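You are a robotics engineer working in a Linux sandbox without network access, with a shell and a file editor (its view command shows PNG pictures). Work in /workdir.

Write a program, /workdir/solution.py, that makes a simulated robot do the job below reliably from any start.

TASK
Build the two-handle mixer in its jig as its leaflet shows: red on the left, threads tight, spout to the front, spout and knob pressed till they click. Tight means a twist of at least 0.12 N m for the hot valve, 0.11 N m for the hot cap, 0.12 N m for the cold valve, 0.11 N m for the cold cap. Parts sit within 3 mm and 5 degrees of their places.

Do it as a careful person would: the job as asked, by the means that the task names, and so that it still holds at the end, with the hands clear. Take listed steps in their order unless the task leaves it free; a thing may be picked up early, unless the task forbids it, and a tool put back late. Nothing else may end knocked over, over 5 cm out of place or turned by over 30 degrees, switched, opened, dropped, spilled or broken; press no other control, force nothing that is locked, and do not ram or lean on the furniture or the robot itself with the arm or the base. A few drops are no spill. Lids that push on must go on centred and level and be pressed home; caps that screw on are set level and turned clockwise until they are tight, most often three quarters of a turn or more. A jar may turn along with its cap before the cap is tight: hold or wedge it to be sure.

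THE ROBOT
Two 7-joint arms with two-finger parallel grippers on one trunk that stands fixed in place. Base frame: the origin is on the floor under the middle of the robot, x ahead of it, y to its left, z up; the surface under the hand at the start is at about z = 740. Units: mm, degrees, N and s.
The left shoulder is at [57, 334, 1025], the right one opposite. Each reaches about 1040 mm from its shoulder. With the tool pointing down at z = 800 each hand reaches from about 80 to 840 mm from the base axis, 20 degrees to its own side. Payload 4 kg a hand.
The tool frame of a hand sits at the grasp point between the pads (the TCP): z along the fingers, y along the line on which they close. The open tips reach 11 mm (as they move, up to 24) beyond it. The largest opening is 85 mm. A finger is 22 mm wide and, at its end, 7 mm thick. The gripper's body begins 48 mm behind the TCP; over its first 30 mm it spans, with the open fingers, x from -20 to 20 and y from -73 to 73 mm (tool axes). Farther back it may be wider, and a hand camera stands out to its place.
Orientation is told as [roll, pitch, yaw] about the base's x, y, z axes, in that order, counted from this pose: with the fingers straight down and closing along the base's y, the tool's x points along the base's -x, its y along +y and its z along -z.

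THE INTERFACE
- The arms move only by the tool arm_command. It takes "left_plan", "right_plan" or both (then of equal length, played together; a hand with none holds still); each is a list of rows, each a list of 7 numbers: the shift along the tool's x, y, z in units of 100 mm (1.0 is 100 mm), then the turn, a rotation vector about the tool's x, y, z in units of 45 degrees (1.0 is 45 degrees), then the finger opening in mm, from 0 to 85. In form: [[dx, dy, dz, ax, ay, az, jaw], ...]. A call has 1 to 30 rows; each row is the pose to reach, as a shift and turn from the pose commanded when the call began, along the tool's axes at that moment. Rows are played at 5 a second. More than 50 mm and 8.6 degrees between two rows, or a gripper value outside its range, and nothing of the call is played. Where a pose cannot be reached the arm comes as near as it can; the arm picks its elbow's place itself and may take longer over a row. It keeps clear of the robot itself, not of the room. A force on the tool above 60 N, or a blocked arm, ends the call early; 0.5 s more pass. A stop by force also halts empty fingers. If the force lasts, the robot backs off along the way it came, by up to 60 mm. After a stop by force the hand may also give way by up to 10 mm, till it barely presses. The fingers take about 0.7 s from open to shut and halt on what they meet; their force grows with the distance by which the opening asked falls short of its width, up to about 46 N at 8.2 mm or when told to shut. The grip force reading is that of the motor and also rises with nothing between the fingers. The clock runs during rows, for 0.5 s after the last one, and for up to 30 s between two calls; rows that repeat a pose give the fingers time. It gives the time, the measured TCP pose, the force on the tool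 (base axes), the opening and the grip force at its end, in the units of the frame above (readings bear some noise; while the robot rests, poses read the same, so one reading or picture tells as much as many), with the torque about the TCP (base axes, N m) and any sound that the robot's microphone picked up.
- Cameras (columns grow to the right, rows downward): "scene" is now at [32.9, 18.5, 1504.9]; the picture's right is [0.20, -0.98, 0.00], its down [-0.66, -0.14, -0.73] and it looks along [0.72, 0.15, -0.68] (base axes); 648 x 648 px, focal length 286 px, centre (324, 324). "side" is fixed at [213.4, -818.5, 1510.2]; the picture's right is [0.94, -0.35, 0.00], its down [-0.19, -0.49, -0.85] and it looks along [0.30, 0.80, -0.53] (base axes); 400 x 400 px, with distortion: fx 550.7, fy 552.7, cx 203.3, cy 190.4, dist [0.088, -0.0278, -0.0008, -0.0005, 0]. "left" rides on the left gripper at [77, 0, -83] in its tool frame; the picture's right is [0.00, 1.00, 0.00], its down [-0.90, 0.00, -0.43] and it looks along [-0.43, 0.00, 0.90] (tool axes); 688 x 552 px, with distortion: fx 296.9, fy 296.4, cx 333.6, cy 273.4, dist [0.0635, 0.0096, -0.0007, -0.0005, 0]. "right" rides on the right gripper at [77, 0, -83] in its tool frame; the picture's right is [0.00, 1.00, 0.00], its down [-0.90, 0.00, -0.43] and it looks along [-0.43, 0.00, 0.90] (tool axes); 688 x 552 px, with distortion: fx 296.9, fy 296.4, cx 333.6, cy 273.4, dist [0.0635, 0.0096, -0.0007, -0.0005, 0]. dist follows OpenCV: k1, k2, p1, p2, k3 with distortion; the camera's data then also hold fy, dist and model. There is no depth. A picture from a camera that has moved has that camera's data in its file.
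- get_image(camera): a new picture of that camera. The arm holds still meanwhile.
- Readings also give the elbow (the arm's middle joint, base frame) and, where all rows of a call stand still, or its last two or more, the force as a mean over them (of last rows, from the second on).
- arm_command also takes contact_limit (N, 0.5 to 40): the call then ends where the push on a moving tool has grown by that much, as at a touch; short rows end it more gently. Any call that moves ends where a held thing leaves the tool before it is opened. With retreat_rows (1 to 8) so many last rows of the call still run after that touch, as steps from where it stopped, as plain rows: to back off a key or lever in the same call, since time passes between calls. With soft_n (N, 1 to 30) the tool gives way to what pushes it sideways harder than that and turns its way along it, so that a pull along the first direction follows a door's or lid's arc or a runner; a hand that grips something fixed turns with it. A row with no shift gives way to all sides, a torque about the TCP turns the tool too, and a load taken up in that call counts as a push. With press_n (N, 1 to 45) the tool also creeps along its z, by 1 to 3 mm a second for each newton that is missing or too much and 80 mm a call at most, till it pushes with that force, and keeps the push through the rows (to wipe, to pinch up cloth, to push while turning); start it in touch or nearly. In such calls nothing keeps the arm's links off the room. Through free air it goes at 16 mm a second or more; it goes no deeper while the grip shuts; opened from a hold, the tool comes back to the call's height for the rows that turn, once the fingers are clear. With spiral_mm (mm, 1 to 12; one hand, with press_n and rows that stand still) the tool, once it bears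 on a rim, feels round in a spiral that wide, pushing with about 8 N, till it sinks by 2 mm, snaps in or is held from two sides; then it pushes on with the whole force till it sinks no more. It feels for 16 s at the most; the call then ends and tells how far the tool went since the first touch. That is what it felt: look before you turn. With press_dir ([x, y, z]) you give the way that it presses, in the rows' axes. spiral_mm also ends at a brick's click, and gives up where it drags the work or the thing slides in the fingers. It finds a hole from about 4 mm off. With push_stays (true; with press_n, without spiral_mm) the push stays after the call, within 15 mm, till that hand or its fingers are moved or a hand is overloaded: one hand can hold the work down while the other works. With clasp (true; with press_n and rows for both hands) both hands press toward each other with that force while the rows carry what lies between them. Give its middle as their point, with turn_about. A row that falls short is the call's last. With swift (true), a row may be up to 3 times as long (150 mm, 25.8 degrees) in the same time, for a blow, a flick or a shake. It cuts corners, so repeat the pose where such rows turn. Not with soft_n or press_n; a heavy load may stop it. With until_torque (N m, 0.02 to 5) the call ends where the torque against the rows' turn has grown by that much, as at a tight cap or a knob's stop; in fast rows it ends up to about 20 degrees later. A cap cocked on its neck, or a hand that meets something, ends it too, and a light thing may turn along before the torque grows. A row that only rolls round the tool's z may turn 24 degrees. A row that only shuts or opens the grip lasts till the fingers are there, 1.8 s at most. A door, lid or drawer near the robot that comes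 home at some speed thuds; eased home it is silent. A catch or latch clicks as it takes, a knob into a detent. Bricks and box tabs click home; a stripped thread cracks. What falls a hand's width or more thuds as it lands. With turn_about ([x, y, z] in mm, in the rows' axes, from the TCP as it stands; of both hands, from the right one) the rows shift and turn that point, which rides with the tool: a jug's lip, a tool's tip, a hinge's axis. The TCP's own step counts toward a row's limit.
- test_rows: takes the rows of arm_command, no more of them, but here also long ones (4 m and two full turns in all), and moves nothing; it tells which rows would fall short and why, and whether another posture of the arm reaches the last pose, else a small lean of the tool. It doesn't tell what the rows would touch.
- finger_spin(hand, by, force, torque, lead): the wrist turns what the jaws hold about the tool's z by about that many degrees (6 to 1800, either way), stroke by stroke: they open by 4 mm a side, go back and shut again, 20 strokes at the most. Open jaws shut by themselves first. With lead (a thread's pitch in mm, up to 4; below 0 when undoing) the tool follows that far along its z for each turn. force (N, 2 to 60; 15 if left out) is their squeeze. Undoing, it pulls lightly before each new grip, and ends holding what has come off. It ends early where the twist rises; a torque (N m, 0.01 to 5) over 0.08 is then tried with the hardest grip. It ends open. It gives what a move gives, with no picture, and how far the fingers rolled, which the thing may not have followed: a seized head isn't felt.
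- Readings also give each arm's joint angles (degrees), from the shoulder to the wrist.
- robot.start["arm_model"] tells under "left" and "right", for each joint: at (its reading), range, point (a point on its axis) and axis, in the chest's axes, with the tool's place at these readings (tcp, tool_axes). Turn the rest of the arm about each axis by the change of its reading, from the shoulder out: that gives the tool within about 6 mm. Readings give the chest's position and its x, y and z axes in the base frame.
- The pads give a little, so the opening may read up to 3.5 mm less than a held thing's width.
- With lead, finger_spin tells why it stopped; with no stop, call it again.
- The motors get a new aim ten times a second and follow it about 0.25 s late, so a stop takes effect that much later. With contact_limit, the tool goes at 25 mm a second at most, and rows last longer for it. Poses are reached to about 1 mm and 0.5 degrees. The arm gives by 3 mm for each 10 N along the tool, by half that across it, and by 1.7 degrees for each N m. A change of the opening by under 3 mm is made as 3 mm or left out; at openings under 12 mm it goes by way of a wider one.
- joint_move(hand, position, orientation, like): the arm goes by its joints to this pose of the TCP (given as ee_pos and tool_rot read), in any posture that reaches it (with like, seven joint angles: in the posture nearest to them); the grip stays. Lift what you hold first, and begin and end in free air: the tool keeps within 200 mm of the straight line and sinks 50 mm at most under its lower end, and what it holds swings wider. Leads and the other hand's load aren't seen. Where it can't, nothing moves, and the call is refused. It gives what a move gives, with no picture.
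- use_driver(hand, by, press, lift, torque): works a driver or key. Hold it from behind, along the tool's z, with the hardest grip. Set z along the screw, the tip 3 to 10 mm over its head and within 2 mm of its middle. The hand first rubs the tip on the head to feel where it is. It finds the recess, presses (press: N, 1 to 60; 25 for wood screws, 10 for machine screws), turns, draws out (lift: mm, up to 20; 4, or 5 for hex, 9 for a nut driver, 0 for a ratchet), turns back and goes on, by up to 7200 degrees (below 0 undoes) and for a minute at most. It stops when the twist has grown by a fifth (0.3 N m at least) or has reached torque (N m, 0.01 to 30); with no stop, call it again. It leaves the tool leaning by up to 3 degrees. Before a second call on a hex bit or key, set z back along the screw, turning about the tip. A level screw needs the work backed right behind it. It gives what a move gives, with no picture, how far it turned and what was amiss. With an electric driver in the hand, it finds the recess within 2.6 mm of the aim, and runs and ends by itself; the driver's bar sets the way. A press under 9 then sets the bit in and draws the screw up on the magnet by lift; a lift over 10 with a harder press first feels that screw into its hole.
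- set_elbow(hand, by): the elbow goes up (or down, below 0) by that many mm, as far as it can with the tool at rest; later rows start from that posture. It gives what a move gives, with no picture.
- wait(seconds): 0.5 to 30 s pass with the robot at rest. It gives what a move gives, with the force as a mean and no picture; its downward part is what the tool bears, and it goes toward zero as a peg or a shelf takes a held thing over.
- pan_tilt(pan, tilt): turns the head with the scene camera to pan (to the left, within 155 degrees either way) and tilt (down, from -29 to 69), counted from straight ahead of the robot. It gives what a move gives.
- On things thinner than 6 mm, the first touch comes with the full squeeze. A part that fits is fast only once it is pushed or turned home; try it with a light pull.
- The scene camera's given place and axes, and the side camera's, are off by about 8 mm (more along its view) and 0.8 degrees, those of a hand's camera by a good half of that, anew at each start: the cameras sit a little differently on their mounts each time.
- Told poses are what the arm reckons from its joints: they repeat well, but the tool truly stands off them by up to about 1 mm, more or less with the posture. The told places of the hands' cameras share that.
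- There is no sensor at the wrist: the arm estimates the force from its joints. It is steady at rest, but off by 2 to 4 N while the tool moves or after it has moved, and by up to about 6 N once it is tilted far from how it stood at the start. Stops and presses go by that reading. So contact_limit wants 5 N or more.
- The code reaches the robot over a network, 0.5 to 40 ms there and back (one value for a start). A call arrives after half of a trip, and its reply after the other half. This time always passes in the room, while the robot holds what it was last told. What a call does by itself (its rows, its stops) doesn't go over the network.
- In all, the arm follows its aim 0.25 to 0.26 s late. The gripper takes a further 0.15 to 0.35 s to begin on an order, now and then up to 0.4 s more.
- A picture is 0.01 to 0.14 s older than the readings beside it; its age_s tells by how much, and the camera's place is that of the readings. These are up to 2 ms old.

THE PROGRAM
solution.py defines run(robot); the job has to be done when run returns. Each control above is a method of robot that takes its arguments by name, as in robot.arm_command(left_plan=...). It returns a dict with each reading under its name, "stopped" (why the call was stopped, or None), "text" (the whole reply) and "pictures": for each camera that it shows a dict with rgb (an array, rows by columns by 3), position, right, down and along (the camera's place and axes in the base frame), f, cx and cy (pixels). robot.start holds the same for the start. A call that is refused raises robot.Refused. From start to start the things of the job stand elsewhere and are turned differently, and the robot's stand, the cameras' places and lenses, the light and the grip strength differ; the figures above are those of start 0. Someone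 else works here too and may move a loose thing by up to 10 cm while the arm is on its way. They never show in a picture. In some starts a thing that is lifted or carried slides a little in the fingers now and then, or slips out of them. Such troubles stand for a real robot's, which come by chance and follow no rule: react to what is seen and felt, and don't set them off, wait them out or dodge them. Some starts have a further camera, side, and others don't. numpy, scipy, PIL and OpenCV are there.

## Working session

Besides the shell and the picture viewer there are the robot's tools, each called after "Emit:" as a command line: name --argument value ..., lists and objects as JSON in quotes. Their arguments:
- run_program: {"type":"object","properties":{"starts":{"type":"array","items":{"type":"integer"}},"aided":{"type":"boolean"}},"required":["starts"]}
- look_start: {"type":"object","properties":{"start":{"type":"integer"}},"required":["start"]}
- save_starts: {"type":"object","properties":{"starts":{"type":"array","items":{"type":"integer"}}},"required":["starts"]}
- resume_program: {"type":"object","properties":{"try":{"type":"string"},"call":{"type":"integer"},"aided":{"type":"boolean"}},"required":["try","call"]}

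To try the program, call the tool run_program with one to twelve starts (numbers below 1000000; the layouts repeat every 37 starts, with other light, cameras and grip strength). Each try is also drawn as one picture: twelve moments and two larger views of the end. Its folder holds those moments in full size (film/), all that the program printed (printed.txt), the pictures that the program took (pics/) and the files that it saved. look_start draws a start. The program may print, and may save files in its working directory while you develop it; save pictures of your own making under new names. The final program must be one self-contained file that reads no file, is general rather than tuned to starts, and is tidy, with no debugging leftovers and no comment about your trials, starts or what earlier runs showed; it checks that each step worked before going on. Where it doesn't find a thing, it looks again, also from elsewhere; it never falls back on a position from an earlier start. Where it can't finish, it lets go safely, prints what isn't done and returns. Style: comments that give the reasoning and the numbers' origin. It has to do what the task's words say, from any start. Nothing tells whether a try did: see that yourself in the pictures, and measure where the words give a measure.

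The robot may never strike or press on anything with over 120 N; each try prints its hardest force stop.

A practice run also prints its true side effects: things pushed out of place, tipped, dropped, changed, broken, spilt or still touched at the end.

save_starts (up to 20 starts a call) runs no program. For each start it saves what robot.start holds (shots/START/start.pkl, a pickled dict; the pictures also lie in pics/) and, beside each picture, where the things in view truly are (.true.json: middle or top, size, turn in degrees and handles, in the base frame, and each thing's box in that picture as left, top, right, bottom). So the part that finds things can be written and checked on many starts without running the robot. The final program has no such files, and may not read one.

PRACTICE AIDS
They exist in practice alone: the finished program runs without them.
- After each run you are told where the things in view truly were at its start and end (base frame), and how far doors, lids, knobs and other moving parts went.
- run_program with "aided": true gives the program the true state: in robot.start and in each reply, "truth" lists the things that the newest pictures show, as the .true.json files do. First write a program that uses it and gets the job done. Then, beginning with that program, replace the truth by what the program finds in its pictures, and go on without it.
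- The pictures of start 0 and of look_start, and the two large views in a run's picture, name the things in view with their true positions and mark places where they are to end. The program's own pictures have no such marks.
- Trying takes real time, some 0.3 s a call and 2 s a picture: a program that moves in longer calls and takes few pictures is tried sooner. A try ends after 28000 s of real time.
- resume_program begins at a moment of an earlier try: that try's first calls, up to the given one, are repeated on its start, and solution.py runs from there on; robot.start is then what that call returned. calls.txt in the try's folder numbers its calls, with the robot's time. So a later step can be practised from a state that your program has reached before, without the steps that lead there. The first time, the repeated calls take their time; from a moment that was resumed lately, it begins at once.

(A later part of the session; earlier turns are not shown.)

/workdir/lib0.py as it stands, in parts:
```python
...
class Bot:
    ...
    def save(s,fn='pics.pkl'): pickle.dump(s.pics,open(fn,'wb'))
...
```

View /workdir/runs/044_start1004/film.png

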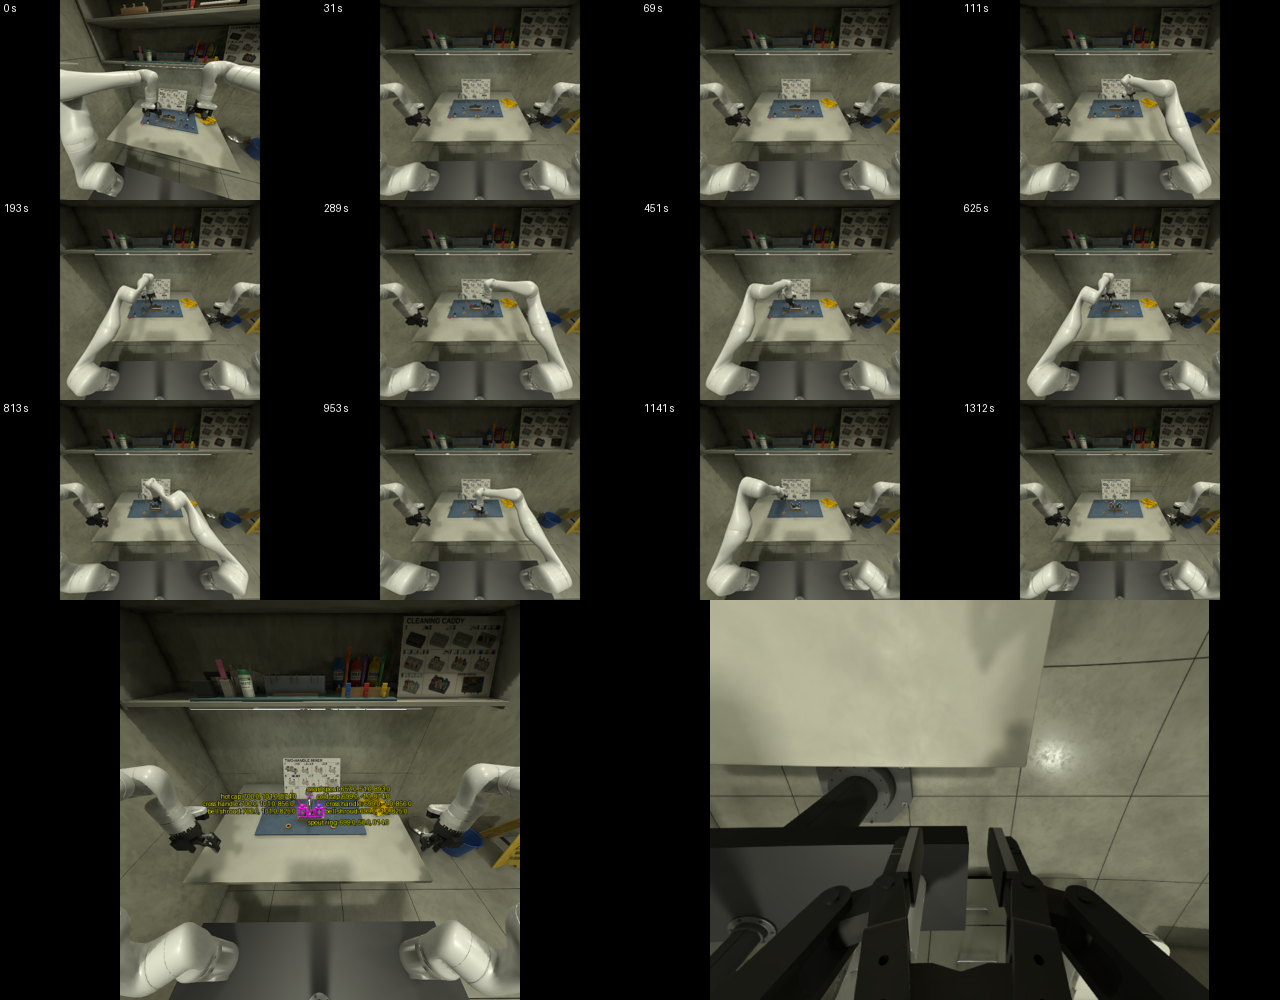

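```bash
cd /workdir && cat > t70.py <<'EOF'
import sys,glob,os
from PIL import Image, ImageDraw
runs=sorted(glob.glob(f'runs/{sys.argv[1]}_start*'))
tiles=[]
for r in runs:
    ps=sorted(p for p in glob.glob(r+'/pics/*.png') if 'left' in p or 'right' in p)
    ps.sort(key=lambda p:int(os.path.basename(p).split('_')[0]))
    im=Image.open(ps[-int(sys.argv[2])]).convert('RGB').crop((154,80,534,400)).resize((456,384),Image.LANCZOS)
    ImageDraw.Draw(im).text((4,4),r.split('_')[-1],fill=(255,255,0))
    tiles.append(im)
W=3;H=(len(tiles)+2)//3
out=Image.new('RGB',(456*W,384*H))
for i,t in enumerate(tiles): out.paste(t,(456*(i%W),384*(i//W)))
out.save('v/end_%s.png'%sys.argv[1])
EOF
python t70.py 044 2; ls runs/044_start1004/pics | tail -5
```

```text
663_left.png
665_left.json
665_left.png
667_left.json
667_left.png
```

View /workdir/v/end_044.png

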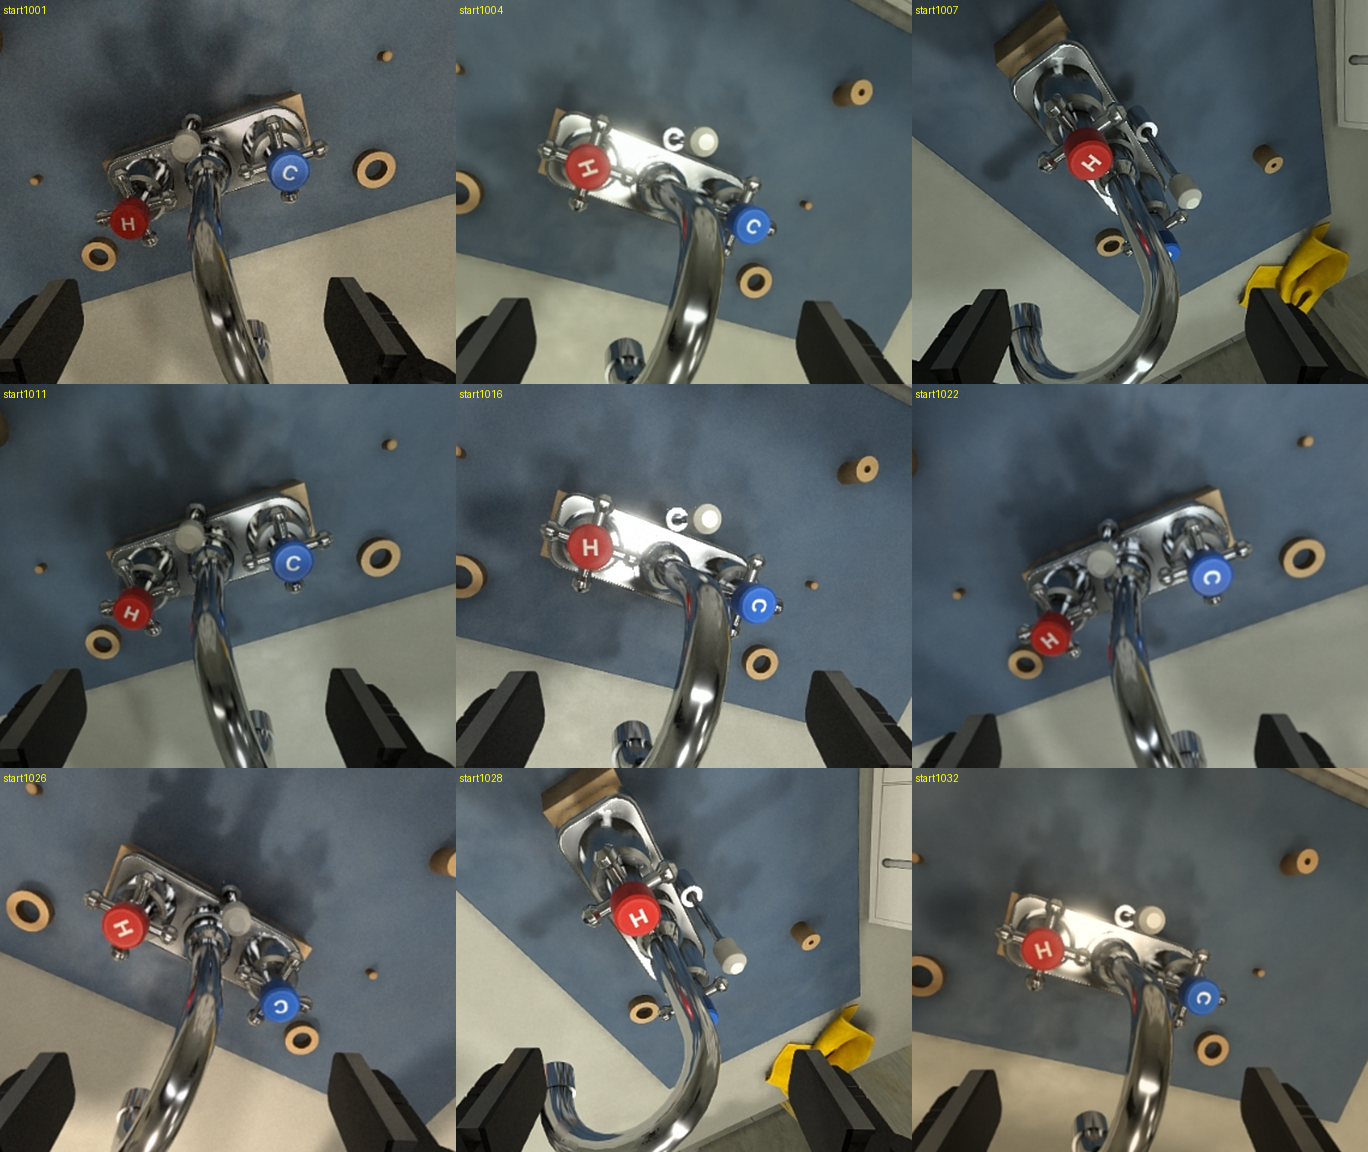

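Emit:
run_program --starts '[1998,2005,2008,2011,2014,2018,2023,2029,2034]' --aided false

```text
start 1998: the program ran to its end; ended at 3544 s after 988 calls; force stops 0; side effects: none; picture: runs/045_start1998/film.png
truly, at the start (base frame, mm): bell shroud middle [541.0, 354.0, 769.0], turned 29.0 degrees; cross handle middle [662.0, 324.0, 760.0], turned -21.0 degrees; bell shroud middle [585.0, -65.0, 769.0], turned -90.0 degrees; cross handle middle [675.0, -10.0, 760.0], turned -90.0 degrees; spout ring middle [737.0, 458.0, 758.0], turned 95.0 degrees; waste rod middle [780.0, 0.0, 797.0], turned -90.0 degrees; hot valve middle [538.0, 20.0, 761.0], turned -121.0 degrees; hot cap middle [628.0, 449.0, 757.0], turned -171.0 degrees; cold valve middle [585.0, 10.0, 784.0], turned -90.0 degrees; cold cap middle [585.0, -140.0, 757.0], turned -90.0 degrees; swan spout middle [790.0, 336.0, 834.0], turned -180.0 degrees; rod knob middle [680.0, -110.0, 760.0], turned -90.0 degrees; tap body middle [657.0, 150.0, 793.0], turned -90.0 degrees; tap board middle [690.0, 150.0, 763.0], turned -90.0 degrees
truly, at the end (base frame, mm): bell shroud middle [649.0, 201.0, 825.0], turned -27.0 degrees; cross handle middle [648.0, 201.0, 856.0], turned -179.0 degrees; bell shroud middle [649.0, 100.0, 825.0], turned 140.0 degrees; cross handle middle [649.0, 100.0, 856.0], turned -90.0 degrees; spout ring middle [648.0, 151.0, 814.0], turned -138.0 degrees; waste rod middle [681.0, 151.0, 837.0], turned -157.0 degrees; hot valve middle [648.0, 202.0, 842.0], turned 110.0 degrees; hot cap middle [648.0, 202.0, 874.0], turned 44.0 degrees; cold valve middle [648.0, 100.0, 842.0], turned 101.0 degrees; cold cap middle [648.0, 100.0, 874.0],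 turned -144.0 degrees; swan spout middle [880.0, 386.0, 754.0], turned 47.0 degrees; rod knob middle [679.0, 151.0, 886.0], turned -28.0 degrees
spout: the spout won't go in
spout: no clear way for the left hand
spout: no clear way for the left hand
spout: no clear way for the left hand
spout: no clear way for the left hand
spout: no clear way for the left hand
spout: the spout isn't where it was
spout: the spout wasn't found
spout: the spout isn't where it was
spout: the spout isn't where it was
spout: the spout isn't where it was
spout: the spout wasn't found
Stopped: gave up on the spout.
Not done: spout.

start 2005: the program ran to its end; ended at 1130 s after 510 calls; force stops 0; side effects: none; picture: runs/045_start2005/film.png
truly, at the start (base frame, mm): bell shroud middle [622.0, 383.0, 769.0], turned -84.0 degrees; cross handle middle [710.0, 281.0, 760.0], turned 17.0 degrees; bell shroud middle [635.0, -65.0, 769.0], turned -90.0 degrees; cross handle middle [740.0, -53.0, 760.0], turned -74.0 degrees; spout ring middle [706.0, 435.0, 758.0], turned -90.0 degrees; waste rod middle [830.0, 0.0, 797.0], turned -90.0 degrees; hot valve middle [635.0, 290.0, 784.0], turned -90.0 degrees; hot cap middle [564.0, 379.0, 747.0], turned 123.0 degrees; cold valve middle [635.0, 10.0, 784.0], turned -90.0 degrees; cold cap middle [635.0, -140.0, 757.0], turned -90.0 degrees; swan spout middle [840.0, 337.0, 834.0], turned -179.0 degrees; rod knob middle [733.0, -123.0, 757.0], turned -75.0 degrees; tap body middle [707.0, 150.0, 793.0], turned -90.0 degrees; tap board middle [740.0, 150.0, 763.0], turned -90.0 degrees
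truly, at the end (base frame, mm): bell shroud middle [701.0, 201.0, 825.0], turned 124.0 degrees; cross handle middle [701.0, 200.0, 856.0], turned -90.0 degrees; bell shroud middle [701.0, 99.0, 825.0], turned -177.0 degrees; cross handle middle [700.0, 98.0, 856.0], turned -91.0 degrees; spout ring middle [701.0, 150.0, 814.0], turned -127.0 degrees; waste rod middle [735.0, 150.0, 836.0], turned -148.0 degrees; hot valve middle [701.0, 201.0, 842.0], turned 110.0 degrees; hot cap middle [701.0, 201.0, 874.0], turned 170.0 degrees; cold valve middle [700.0, 99.0, 842.0], turned 160.0 degrees; cold cap middle [700.0, 99.0, 874.0], turned -179.0 degrees; swan spout middle [658.0, 150.0, 893.0], turned -90.0 degrees; rod knob middle [735.0, 150.0, 886.0], turned 160.0 degrees
The mixer is built.

start 2008: the program ran to its end; ended at 1267 s after 561 calls; force stops 0; side effects: none; picture: runs/045_start2008/film.png
truly, at the start (base frame, mm): bell shroud middle [556.0, 375.0, 769.0], turned -2.0 degrees; cross handle middle [675.0, 260.0, 760.0], turned -90.0 degrees; bell shroud middle [585.0, -115.0, 769.0], turned -90.0 degrees; cross handle middle [675.0, -60.0, 760.0], turned -90.0 degrees; spout ring middle [711.0, 393.0, 758.0], turned 140.0 degrees; waste rod middle [780.0, -50.0, 797.0], turned -90.0 degrees; hot valve middle [649.0, 403.0, 761.0], turned 141.0 degrees; hot cap middle [537.0, 292.0, 757.0], turned -75.0 degrees; cold valve middle [585.0, -40.0, 784.0], turned -90.0 degrees; cold cap middle [585.0, -190.0, 757.0], turned -90.0 degrees; swan spout middle [790.0, 287.0, 834.0], turned -179.0 degrees; rod knob middle [685.0, -146.0, 757.0], turned 61.0 degrees; tap body middle [657.0, 100.0, 793.0], turned -90.0 degrees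; tap board middle [690.0, 100.0, 763.0], turned -90.0 degrees
truly, at the end (base frame, mm): bell shroud middle [651.0, 151.0, 825.0], turned -117.0 degrees; cross handle middle [651.0, 151.0, 856.0], turned -91.0 degrees; bell shroud middle [650.0, 49.0, 825.0], turned 173.0 degrees; cross handle middle [650.0, 49.0, 856.0], turned -88.0 degrees; spout ring middle [651.0, 100.0, 814.0], turned -91.0 degrees; waste rod middle [684.0, 99.0, 836.0], turned -82.0 degrees; hot valve middle [650.0, 151.0, 842.0], turned 139.0 degrees; hot cap middle [650.0, 151.0, 874.0], turned 61.0 degrees; cold valve middle [650.0, 49.0, 842.0], turned 90.0 degrees; cold cap middle [650.0, 49.0, 874.0], turned -167.0 degrees; swan spout middle [608.0, 99.0, 893.0], turned -89.0 degrees; rod knob middle [684.0, 99.0, 886.0], turned -121.0 degrees
hot shroud: the part slipped out of the fingers
cold shroud: the part slipped out of the fingers
The mixer is built.

start 2011: the program ran to its end; ended at 1208 s after 562 calls; force stops 0; side effects: none; picture: runs/045_start2011/film.png
truly, at the start (base frame, mm): bell shroud middle [568.0, 243.0, 766.0], turned -82.0 degrees; cross handle middle [709.0, 214.0, 760.0], turned 33.0 degrees; bell shroud middle [635.0, -165.0, 769.0], turned -90.0 degrees; cross handle middle [725.0, -110.0, 760.0], turned -90.0 degrees; spout ring middle [780.0, 367.0, 758.0], turned -101.0 degrees; waste rod middle [830.0, -100.0, 797.0], turned -90.0 degrees; hot valve middle [540.0, -32.0, 751.0], turned -66.0 degrees; hot cap middle [669.0, 398.0, 753.0], turned -68.0 degrees; cold valve middle [635.0, -90.0, 784.0], turned -90.0 degrees; cold cap middle [635.0, -240.0, 757.0], turned -90.0 degrees; swan spout middle [840.0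, 236.0, 834.0], turned -180.0 degrees; rod knob middle [730.0, -210.0, 760.0], turned -90.0 degrees; tap body middle [707.0, 50.0, 793.0], turned -90.0 degrees; tap board middle [740.0, 50.0, 763.0], turned -90.0 degrees
truly, at the end (base frame, mm): bell shroud middle [701.0, 101.0, 825.0], turned 151.0 degrees; cross handle middle [700.0, 101.0, 856.0], turned -2.0 degrees; bell shroud middle [700.0, 0.0, 825.0], turned -138.0 degrees; cross handle middle [700.0, -1.0, 856.0], turned -95.0 degrees; spout ring middle [700.0, 51.0, 814.0], turned 161.0 degrees; waste rod middle [734.0, 50.0, 836.0], turned -65.0 degrees; hot valve middle [701.0, 102.0, 842.0], turned 80.0 degrees; hot cap middle [701.0, 102.0, 874.0], turned 125.0 degrees; cold valve middle [700.0, 0.0, 842.0], turned -170.0 degrees; cold cap middle [700.0, 0.0, 874.0], turned 174.0 degrees; swan spout middle [658.0, 50.0, 893.0], turned -90.0 degrees; rod knob middle [734.0, 50.0, 886.0], turned -169.0 degrees
hot shroud: the hot shroud isn't where it was
The mixer is built.

start 2014: the program ran to its end; ended at 1202 s after 515 calls; force stops 0; side effects: none; picture: runs/045_start2014/film.png
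truly, at the start (base frame, mm): bell shroud middle [441.0, 248.0, 759.0], turned 114.0 degrees; cross handle middle [625.0, 160.0, 760.0], turned -90.0 degrees; bell shroud middle [535.0, -215.0, 769.0], turned -90.0 degrees; cross handle middle [625.0, -160.0, 760.0], turned -90.0 degrees; spout ring middle [657.0, 298.0, 758.0], turned 20.0 degrees; waste rod middle [730.0, -150.0, 797.0], turned -90.0 degrees; hot valve middle [478.0, 98.0, 761.0], turned 163.0 degrees; hot cap middle [461.0, 355.0, 747.0], turned -94.0 degrees; cold valve middle [535.0, -140.0, 784.0], turned -90.0 degrees; cold cap middle [535.0, -290.0, 757.0], turned -90.0 degrees; swan spout middle [740.0, 187.0, 834.0], turned -179.0 degrees; rod knob middle [630.0, -260.0, 760.0], turned -90.0 degrees; tap body middle [607.0, 0.0, 793.0], turned -90.0 degrees; tap board middle [640.0, 0.0, 763.0], turned -90.0 degrees
truly, at the end (base frame, mm): bell shroud middle [601.0, 51.0, 825.0], turned 132.0 degrees; cross handle middle [601.0, 51.0, 856.0], turned -180.0 degrees; bell shroud middle [600.0, -50.0, 825.0], turned 103.0 degrees; cross handle middle [600.0, -51.0, 856.0], turned -180.0 degrees; spout ring middle [600.0, 0.0, 814.0], turned 167.0 degrees; waste rod middle [635.0, 0.0, 836.0], turned -63.0 degrees; hot valve middle [601.0, 51.0, 842.0], turned -155.0 degrees; hot cap middle [601.0, 51.0, 874.0], turned 89.0 degrees; cold valve middle [600.0, -51.0, 842.0], turned 90.0 degrees; cold cap middle [600.0, -51.0, 874.0], turned 106.0 degrees; swan spout middle [558.0, 0.0, 893.0], turned -90.0 degrees; rod knob middle [635.0, 0.0, 886.0], turned 131.0 degrees; microfibre cloth middle [709.0, -482.0, 760.0], its own corners [[682.0, -383.0, 743.0], [689.0, -522.0, 742.0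], [677.0, -576.0, 767.0], [800.0, -371.0, 742.0]], 31% lying open
The mixer is built.

start 2018: the program ran to its end; ended at 1271 s after 601 calls; force stops 0; side effects: none; picture: runs/045_start2018/film.png
truly, at the start (base frame, mm): bell shroud middle [659.0, 267.0, 769.0], turned 54.0 degrees; cross handle middle [716.0, 176.0, 760.0], turned 76.0 degrees; bell shroud middle [635.0, -215.0, 769.0], turned -90.0 degrees; cross handle middle [711.0, -198.0, 760.0], turned 151.0 degrees; spout ring middle [779.0, 327.0, 758.0], turned -64.0 degrees; waste rod middle [830.0, -150.0, 797.0], turned -90.0 degrees; hot valve middle [623.0, 88.0, 761.0], turned -65.0 degrees; hot cap middle [541.0, 259.0, 747.0], turned 151.0 degrees; cold valve middle [635.0, -140.0, 784.0], turned -90.0 degrees; cold cap middle [635.0, -290.0, 757.0], turned -90.0 degrees; swan spout middle [840.0, 187.0, 834.0], turned -179.0 degrees; rod knob middle [730.0, -260.0, 760.0], turned -90.0 degrees; tap body middle [707.0, 0.0, 793.0], turned -90.0 degrees
truly, at the end (base frame, mm): bell shroud middle [700.0, 52.0, 825.0], turned -73.0 degrees; cross handle middle [701.0, 51.0, 856.0], turned 88.0 degrees; bell shroud middle [700.0, -51.0, 825.0], turned -138.0 degrees; cross handle middle [700.0, -51.0, 856.0], turned 88.0 degrees; spout ring middle [700.0, 0.0, 814.0], turned -166.0 degrees; waste rod middle [734.0, 0.0, 836.0], turned -60.0 degrees; hot valve middle [700.0, 51.0, 842.0], turned 126.0 degrees; hot cap middle [700.0, 51.0, 874.0], turned 15.0 degrees; cold valve middle [700.0, -51.0, 842.0], turned -171.0 degrees; cold cap middle [700.0, -51.0, 874.0], turned -158.0 degrees; swan spout middle [658.0, -1.0, 893.0], turned -89.0 degrees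; rod knob middle [734.0, 0.0, 886.0], turned -110.0 degrees
hot valve: the hot valve has been moved
hot handle: the hot handle is askew
The mixer is built.

start 2023: the program ran to its end; ended at 1245 s after 568 calls; force stops 0; side effects: none; picture: runs/045_start2023/film.png
truly, at the start (base frame, mm): bell shroud middle [565.0, 339.0, 765.0], turned 82.0 degrees; cross handle middle [755.0, 290.0, 760.0], turned 141.0 degrees; bell shroud middle [635.0, -115.0, 769.0], turned -90.0 degrees; cross handle middle [731.0, -92.0, 760.0], turned -127.0 degrees; spout ring middle [731.0, 450.0, 755.0], turned 91.0 degrees; waste rod middle [830.0, -50.0, 797.0], turned -90.0 degrees; hot valve middle [594.0, 222.0, 761.0], turned 99.0 degrees; hot cap middle [567.0, 461.0, 747.0], turned -2.0 degrees; cold valve middle [635.0, -40.0, 784.0], turned -90.0 degrees; cold cap middle [635.0, -190.0, 757.0], turned -90.0 degrees; swan spout middle [840.0, 286.0, 834.0], turned -180.0 degrees; rod knob middle [745.0, -175.0, 757.0], turned 139.0 degrees; tap body middle [707.0, 100.0, 793.0], turned -90.0 degrees; tap board middle [740.0, 100.0, 763.0], turned -90.0 degrees
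truly, at the end (base frame, mm): bell shroud middle [700.0, 151.0, 825.0], turned -69.0 degrees; cross handle middle [700.0, 151.0, 856.0], turned 90.0 degrees; bell shroud middle [700.0, 48.0, 825.0], turned -108.0 degrees; cross handle middle [699.0, 49.0, 856.0], turned -178.0 degrees; spout ring middle [700.0, 100.0, 814.0], turned 78.0 degrees; waste rod middle [734.0, 100.0, 836.0], turned -48.0 degrees; hot valve middle [700.0, 151.0, 842.0], turned 140.0 degrees; hot cap middle [700.0, 151.0, 874.0], turned -174.0 degrees; cold valve middle [700.0, 49.0, 842.0], turned 111.0 degrees; cold cap middle [700.0, 49.0, 874.0], turned 170.0 degrees; swan spout middle [657.0, 100.0, 893.0], turned -90.0 degrees; rod knob middle [734.0, 100.0, 886.0], turned -180.0 degrees
The mixer is built.

start 2029: the program ran to its end; ended at 1272 s after 544 calls; force stops 0; side effects: none; picture: runs/045_start2029/film.png
truly, at the start (base frame, mm): bell shroud middle [443.0, 289.0, 759.0], turned 28.0 degrees; cross handle middle [625.0, 210.0, 760.0], turned -90.0 degrees; bell shroud middle [535.0, -165.0, 769.0], turned -90.0 degrees; cross handle middle [609.0, -140.0, 760.0], turned 10.0 degrees; spout ring middle [700.0, 378.0, 758.0], turned 162.0 degrees; waste rod middle [730.0, -100.0, 797.0], turned -90.0 degrees; hot valve middle [481.0, 47.0, 761.0], turned 174.0 degrees; hot cap middle [471.0, 354.0, 753.0], turned -94.0 degrees; cold valve middle [535.0, -90.0, 784.0], turned -90.0 degrees; cold cap middle [535.0, -240.0, 757.0], turned -90.0 degrees; swan spout middle [740.0, 237.0, 834.0], turned -179.0 degrees; rod knob middle [613.0, -208.0, 757.0], turned 95.0 degrees; tap body middle [607.0, 50.0, 793.0], turned -90.0 degrees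; tap board middle [640.0, 50.0, 763.0], turned -90.0 degrees
truly, at the end (base frame, mm): bell shroud middle [600.0, 100.0, 825.0], turned 62.0 degrees; cross handle middle [600.0, 100.0, 856.0], turned 179.0 degrees; bell shroud middle [600.0, -1.0, 825.0], turned 124.0 degrees; cross handle middle [600.0, -2.0, 856.0], turned -90.0 degrees; spout ring middle [601.0, 49.0, 814.0], turned -81.0 degrees; waste rod middle [634.0, 49.0, 836.0], turned -10.0 degrees; hot valve middle [600.0, 100.0, 842.0], turned 127.0 degrees; hot cap middle [600.0, 100.0, 874.0], turned -82.0 degrees; cold valve middle [600.0, -2.0, 842.0], turned 90.0 degrees; cold cap middle [600.0, -2.0, 874.0], turned -175.0 degrees; swan spout middle [558.0, 50.0, 893.0], turned -91.0 degrees; rod knob middle [634.0, 49.0, 886.0], turned -88.0 degrees; microfibre cloth middle [709.0, -432.0, 760.0], its own corners [[682.0, -333.0, 743.0], [689.0, -472.0, 742.0], [677.0, -526.0, 767.0], [800.0, -321.0, 742.0]], 31% lying open
hot shroud: the part slipped out of the fingers
ring: the part slipped out of the fingers
The mixer is built.

start 2034: the program ran to its end; ended at 1143 s after 515 calls; force stops 0; side effects: none; picture: runs/045_start2034/film.png
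truly, at the start (base frame, mm): bell shroud middle [617.0, 403.0, 766.0], turned -119.0 degrees; cross handle middle [672.0, 229.0, 760.0], turned 40.0 degrees; bell shroud middle [585.0, -165.0, 769.0], turned -90.0 degrees; cross handle middle [675.0, -110.0, 760.0], turned -90.0 degrees; spout ring middle [711.0, 350.0, 758.0], turned 34.0 degrees; waste rod middle [780.0, -100.0, 797.0], turned -90.0 degrees; hot valve middle [565.0, 17.0, 761.0], turned -11.0 degrees; hot cap middle [532.0, 284.0, 757.0], turned -179.0 degrees; cold valve middle [585.0, -90.0, 784.0], turned -90.0 degrees; cold cap middle [585.0, -240.0, 757.0], turned -90.0 degrees; swan spout middle [790.0, 236.0, 834.0], turned -180.0 degrees; rod knob middle [680.0, -210.0, 760.0], turned -90.0 degrees; tap body middle [657.0, 50.0, 793.0], turned -90.0 degrees
truly, at the end (base frame, mm): bell shroud middle [650.0, -1.0, 825.0], turned 73.0 degrees; cross handle middle [650.0, 101.0, 856.0], turned -91.0 degrees; bell shroud middle [650.0, 101.0, 825.0], turned -136.0 degrees; cross handle middle [649.0, -1.0, 856.0], turned -90.0 degrees; spout ring middle [650.0, 50.0, 814.0], turned -108.0 degrees; waste rod middle [684.0, 49.0, 836.0], turned -71.0 degrees; hot valve middle [650.0, 101.0, 842.0], turned 140.0 degrees; hot cap middle [650.0, 101.0, 874.0], turned -47.0 degrees; cold valve middle [650.0, -1.0, 842.0], turned -130.0 degrees; cold cap middle [650.0, -1.0, 874.0], turned -157.0 degrees; swan spout middle [607.0, 50.0, 893.0], turned -90.0 degrees; rod knob middle [684.0, 49.0, 886.0], turned -117.0 degrees
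The mixer is built.
```

```bash
cd /workdir && cat t44.py; ls runs/045_start1998/pics | grep png | awk -F_ '{print $1"_"$2}' | sort -n | tr '\n' ' '; echo; grep -n get_image runs/045_start1998/calls.txt | awk '{print $1,$2}' | cut -d: -f2 | tr '\n' ';'
```

```text
from dev import *
run=sys.argv[1]; T,arms,V=tapeviews(run); V={v.n:v for v in V}
ns=[int(a) for a in sys.argv[2:]]
sheet([label(half(full(V[n]),0.75),n) for n in ns],W=1560)
000_left.png 000_right.png 000_scene.png 000_side.png 006_scene.png 009_left.png 011_left.png 014_left.png 016_left.png 019_left.png 022_left.png 025_left.png 028_left.png 031_left.png 034_left.png 037_left.png 041_right.png 044_right.png 046_right.png 049_right.png 051_right.png 055_right.png 058_right.png 061_right.png 063_right.png 067_left.png 070_left.png 074_left.png 081_left.png 089_left.png 093_left.png 127_left.png 130_left.png 132_left.png 138_left.png 151_left.png 155_left.png 188_left.png 191_left.png 193_left.png 199_left.png 209_left.png 211_left.png 213_left.png 215_left.png 222_left.png 232_left.png 234_left.png 237_left.png 239_left.png 245_left.png 255_left.png 257_left.png 259_left.png 261_left.png 263_left.png 269_left.png 281_left.png 283_left.png 285_left.png 288_left.png 290_left.png 296_left.png 305_left.png 307_left.png 343_left.png 345_left.png 347_left.png 354_left.png 363_left.png 365_left.png 407_left.png 409_left.png 411_left.png 418_left.png 424_left.png 426_left.png 428_left.png 431_left.png 433_left.png 439_left.png 441_left.png 449_left.png 469_left.png 471_left.png 473_left.png 475_left.png 478_left.png 486_left.png 494_left.png 496_left.png 498_left.png 500_left.png 508_left.png 516_left.png 537_left.png 539_left.png 541_left.png 543_left.png 545_left.png 547_left.png 569_left.png 571_left.png 573_left.png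 575_left.png 577_left.png 580_left.png 595_left.png 597_left.png 599_left.png 601_left.png 603_left.png 607_left.png 624_left.png 626_left.png 628_left.png 630_left.png 632_left.png 634_left.png 653_left.png 655_left.png 657_left.png 659_left.png 661_left.png 663_left.png 678_left.png 680_left.png 682_left.png 684_left.png 686_left.png 688_left.png 690_left.png 693_left.png 695_left.png 697_left.png 699_left.png 701_left.png 703_left.png 705_left.png 707_left.png 710_left.png 712_left.png 714_left.png 716_left.png 718_left.png 720_left.png 724_right.png 726_right.png 732_left.png 734_left.png 736_left.png 739_left.png 741_left.png 743_left.png 746_left.png 749_left.png 751_left.png 753_left.png 755_left.png 757_left.png 759_left.png 761_left.png 763_left.png 766_left.png 768_left.png 770_left.png 772_left.png 774_left.png 776_left.png 780_right.png 782_right.png 784_right.png 786_right.png 789_left.png 791_left.png 794_right.png 796_right.png 799_right.png 801_right.png 806_left.png 808_left.png 810_left.png 813_left.png 815_left.png 817_left.png 819_left.png 821_left.png 823_left.png 826_left.png 828_left.png 830_left.png 832_left.png 834_left.png 836_left.png 838_left.png 840_left.png 842_left.png 846_left.png 848_left.png 850_left.png 853_right.png 855_right.png 857_right.png 859_right.png 863_left.png 866_left.png 869_right.png 871_right.png 873_right.png 875_right.png 878_left.png 880_left.png 884_left.png 886_left.png 888_left.png 890_left.png 892_left.png 895_left.png 897_left.png 899_left.png 901_left.png 903_left.png 905_left.png 907_left.png 909_left.png 911_left.png 913_left.png 915_left.png 917_left.png 920_left.png 923_left.png 926_left.png 928_left.png 931_right.png 933_right.png 935_right.png 937_right.png 941_left.png 943_left.png 947_left.png 949_left.png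 951_left.png 953_left.png 955_left.png 957_left.png 960_left.png 962_left.png 964_left.png 967_left.png 969_left.png 971_left.png 973_left.png 976_left.png 978_left.png 980_left.png 982_left.png 986_left.png 988_left.png 990_left.png 992_left.png 994_left.png 996_left.png 998_left.png 1001_left.png 1003_left.png 1005_left.png 1008_left.png 1011_left.png 1013_left.png 1015_left.png 1017_left.png 1021_right.png 1023_right.png 1026_left.png 1028_left.png 1030_left.png 1032_left.png 1036_right.png 1038_right.png 1040_right.png 1042_right.png 1045_left.png 1047_left.png 1050_right.png 1052_right.png 1054_right.png 1056_right.png 
4 11.5;6 17.6;8 20.4;10 23.4;12 26.4;14 29.1;16 35.8;18 41.7;20 47.5;22 53.1;24 59.7;26 65.6;29 76.7;31 78.4;33 82.2;35 85.6;37 88.2;40 96.4;42 102.2;44 108.0;46 113.6;49 151.4;51 155.7;54 164.3;60 174.7;68 183.0;71 191.6;100 269.8;102 274.9;104 277.4;110 288.1;122 302.4;125 310.3;155 394.3;157 399.5;159 403.0;165 411.9;174 423.2;176 430.6;178 435.8;180 438.7;186 449.0;196 461.9;198 464.6;200 469.7;202 471.8;208 482.4;217 495.2;219 499.2;221 505.4;223 508.8;225 510.9;231 519.7;242 534.6;244 538.0;246 543.6;248 549.5;250 552.4;256 561.8;265 571.3;267 576.5;300 668.9;302 674.1;304 678.0;310 686.2;319 695.2;321 700.5;360 802.9;362 806.8;364 810.7;371 822.3;377 830.7;379 834.1;381 842.9;383 848.3;385 851.9;391 860.7;393 861.8;401 871.6;420 899.9;422 903.9;424 929.0;426 933.8;428 954.5;436 970.5;444 980.2;446 988.1;448 992.7;450 999.7;457 1011.4;465 1031.2;485 1086.0;487 1089.4;489 1093.2;491 1113.5;493 1117.2;495 1123.6;516 1154.2;518 1159.0;520 1161.6;522 1180.0;524 1185.3;526 1190.1;541 1216.2;543 1218.6;545 1223.8;547 1241.1;549 1245.7;552 1256.1;569 1279.4;571 1282.1;573 1286.7;575 1302.0;577 1305.6;579 1309.9;597 1338.7;599 1342.5;601 1347.1;603 1366.1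;605 1369.5;607 1373.8;621 1399.4;623 1402.0;625 1408.0;627 1421.4;629 1427.8;631 1443.9;633 1448.7;635 1465.2;637 1469.8;639 1488.2;641 1493.1;643 1511.4;645 1517.2;647 1534.2;649 1540.0;651 1558.8;653 1561.2;655 1591.8;657 1597.8;659 1626.1;661 1631.3;664 1667.4;666 1672.5;672 1686.8;674 1690.5;676 1693.0;679 1707.6;681 1713.6;683 1728.5;686 1736.3;688 1753.6;690 1757.0;692 1775.9;694 1779.4;696 1794.6;698 1800.4;700 1820.0;702 1823.6;704 1848.5;706 1851.9;708 1885.2;710 1891.0;712 1920.5;714 1925.1;717 1960.2;719 1966.0;721 1994.5;723 2000.3;726 2025.5;728 2031.1;731 2053.6;733 2059.1;735 2080.9;737 2086.7;742 2110.4;744 2113.3;746 2115.9;749 2132.2;751 2138.4;753 2150.9;755 2155.5;757 2171.9;759 2175.5;761 2196.6;763 2201.2;765 2221.2;767 2224.9;769 2246.6;771 2252.1;773 2275.8;775 2278.2;777 2308.1;780 2315.8;782 2344.4;784 2349.6;787 2380.5;789 2384.3;791 2411.0;793 2416.8;796 2443.2;799 2450.8;802 2472.5;804 2476.2;806 2494.1;808 2497.8;811 2524.2;813 2529.7;817 2537.6;819 2542.6;821 2546.3;823 2559.1;825 2562.8;827 2574.6;829 2578.5;831 2595.9;833 2600.5;835 2617.2;837 2620.3;839 2639.7;841 2645.5;843 2668.8;845 2673.6;847 2696.5;849 2697.7;851 2731.0;854 2738.7;857 2774.5;859 2779.7;862 2811.8;864 2817.2;866 2837.9;868 2842.7;871 2876.8;873 2880.2;877 2888.1;879 2893.1;881 2896.9;883 2910.6;885 2917.0;887 2934.1;890 2940.5;892 2956.0;894 2961.2;897 2984.3;899 2989.7;901 3008.7;903 3014.5;905 3034.7;907 3040.5;909 3063.1;911 3067.5;915 3078.9;917 3083.9;919 3087.9;921 3099.1;923 3103.9;925 3116.9;927 3120.6;930 3138.9;932 3142.1;934 3160.7;937 3168.4;939 3194.8;941 3199.6;943 3233.5;945 3238.2;949 3278.8;951 3281.2;954 3315.9;956 3319.6;958 3352.8;960 3359.0;963 3394.1;965 3398.9;967 3428.5;969 3433.7;972 3458.9;974 3462.5;977 3486.0;979 3491.6;981 3514.0;983 3519.8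;
```

View /workdir/runs/045_start1998/film.png

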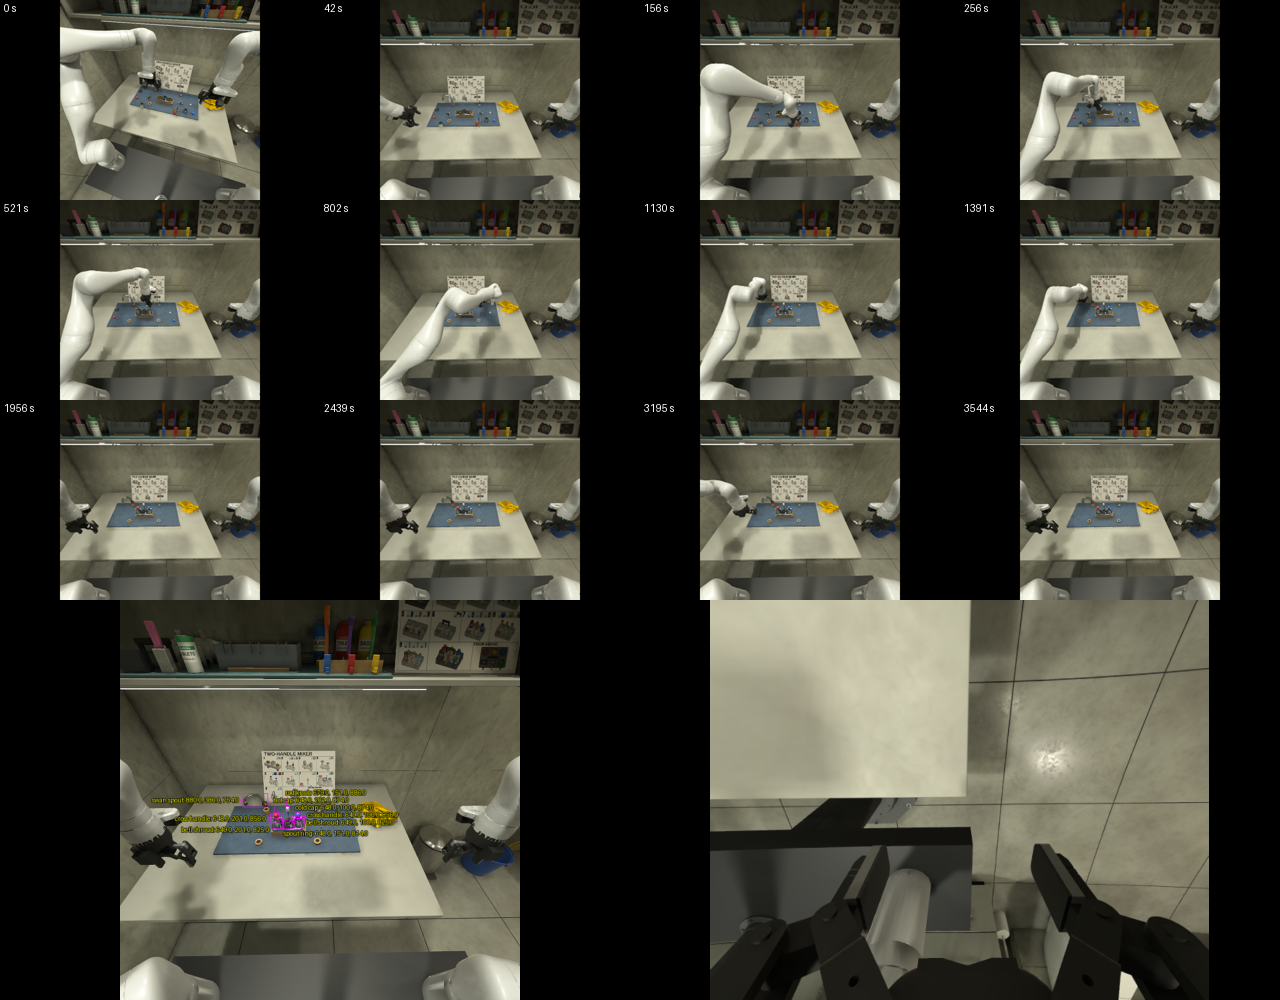

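```bash
cd /workdir && cat > t71.py <<'EOF'
import sys,glob,os
from PIL import Image, ImageDraw
r='runs/'+sys.argv[1]
tiles=[]
for n in sys.argv[2:]:
    p=glob.glob(f'{r}/pics/{int(n):03d}_*.png')[0]
    im=Image.open(p).convert('RGB').resize((516,414),Image.LANCZOS)
    ImageDraw.Draw(im).text((4,4),n,fill=(255,255,0)); tiles.append(im)
W=3;H=(len(tiles)+2)//3
out=Image.new('RGB',(516*W,414*H))
for i,t in enumerate(tiles): out.paste(t,(516*(i%W),414*(i//W)))
out.save('v/a.png')
EOF
python t71.py 045_start1998 494 496 498 500 508 516 537 539 541; sed -n 440,500p runs/045_start1998/calls.txt | tr '\n' ';'
```

```text
440 977.1 s arm_command;441 978.4 s arm_command;442 979.1 s arm_command;443 980.2 s arm_command;444 980.2 s get_image;445 988.1 s arm_command;446 988.1 s get_image;447 992.7 s arm_command;448 992.7 s get_image;449 999.7 s arm_command;450 999.7 s get_image;451 1000.6 s arm_command;452 1002.2 s arm_command;453 1003.5 s arm_command;454 1004.6 s arm_command;455 1006.7 s arm_command;456 1011.4 s arm_command;457 1011.4 s get_image;458 1012.4 s arm_command;459 1013.5 s arm_command;460 1025.9 s arm_command;461 1027.1 s arm_command;462 1028.3 s arm_command;463 1029.2 s arm_command;464 1031.2 s arm_command;465 1031.2 s get_image;466 1032.1 s arm_command;467 1033.2 s arm_command;468 1044.6 s arm_command;469 1045.3 s arm_command;470 1046.5 s arm_command;471 1048.2 s arm_command;472 1049.3 s arm_command;473 1053.8 s arm_command;474 1055.2 s arm_command;475 1056.3 s arm_command;476 1073.4 s arm_command;477 1074.6 s arm_command;478 1075.9 s arm_command;479 1077.4 s arm_command;480 1078.7 s arm_command;481 1079.9 s arm_command;482 1081.0 s arm_command;483 1082.2 s arm_command;484 1086.0 s arm_command;485 1086.0 s get_image;486 1089.4 s arm_command;487 1089.4 s get_image;488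 1093.2 s arm_command;489 1093.2 s get_image;490 1113.4 s arm_command;491 1113.5 s get_image;492 1117.2 s arm_command;493 1117.2 s get_image;494 1123.6 s arm_command;495 1123.6 s get_image;496 1124.4 s arm_command;497 1125.8 s arm_command;498 1127.0 s arm_command;499 1128.5 s arm_command;500 1130.1 s arm_command;
```

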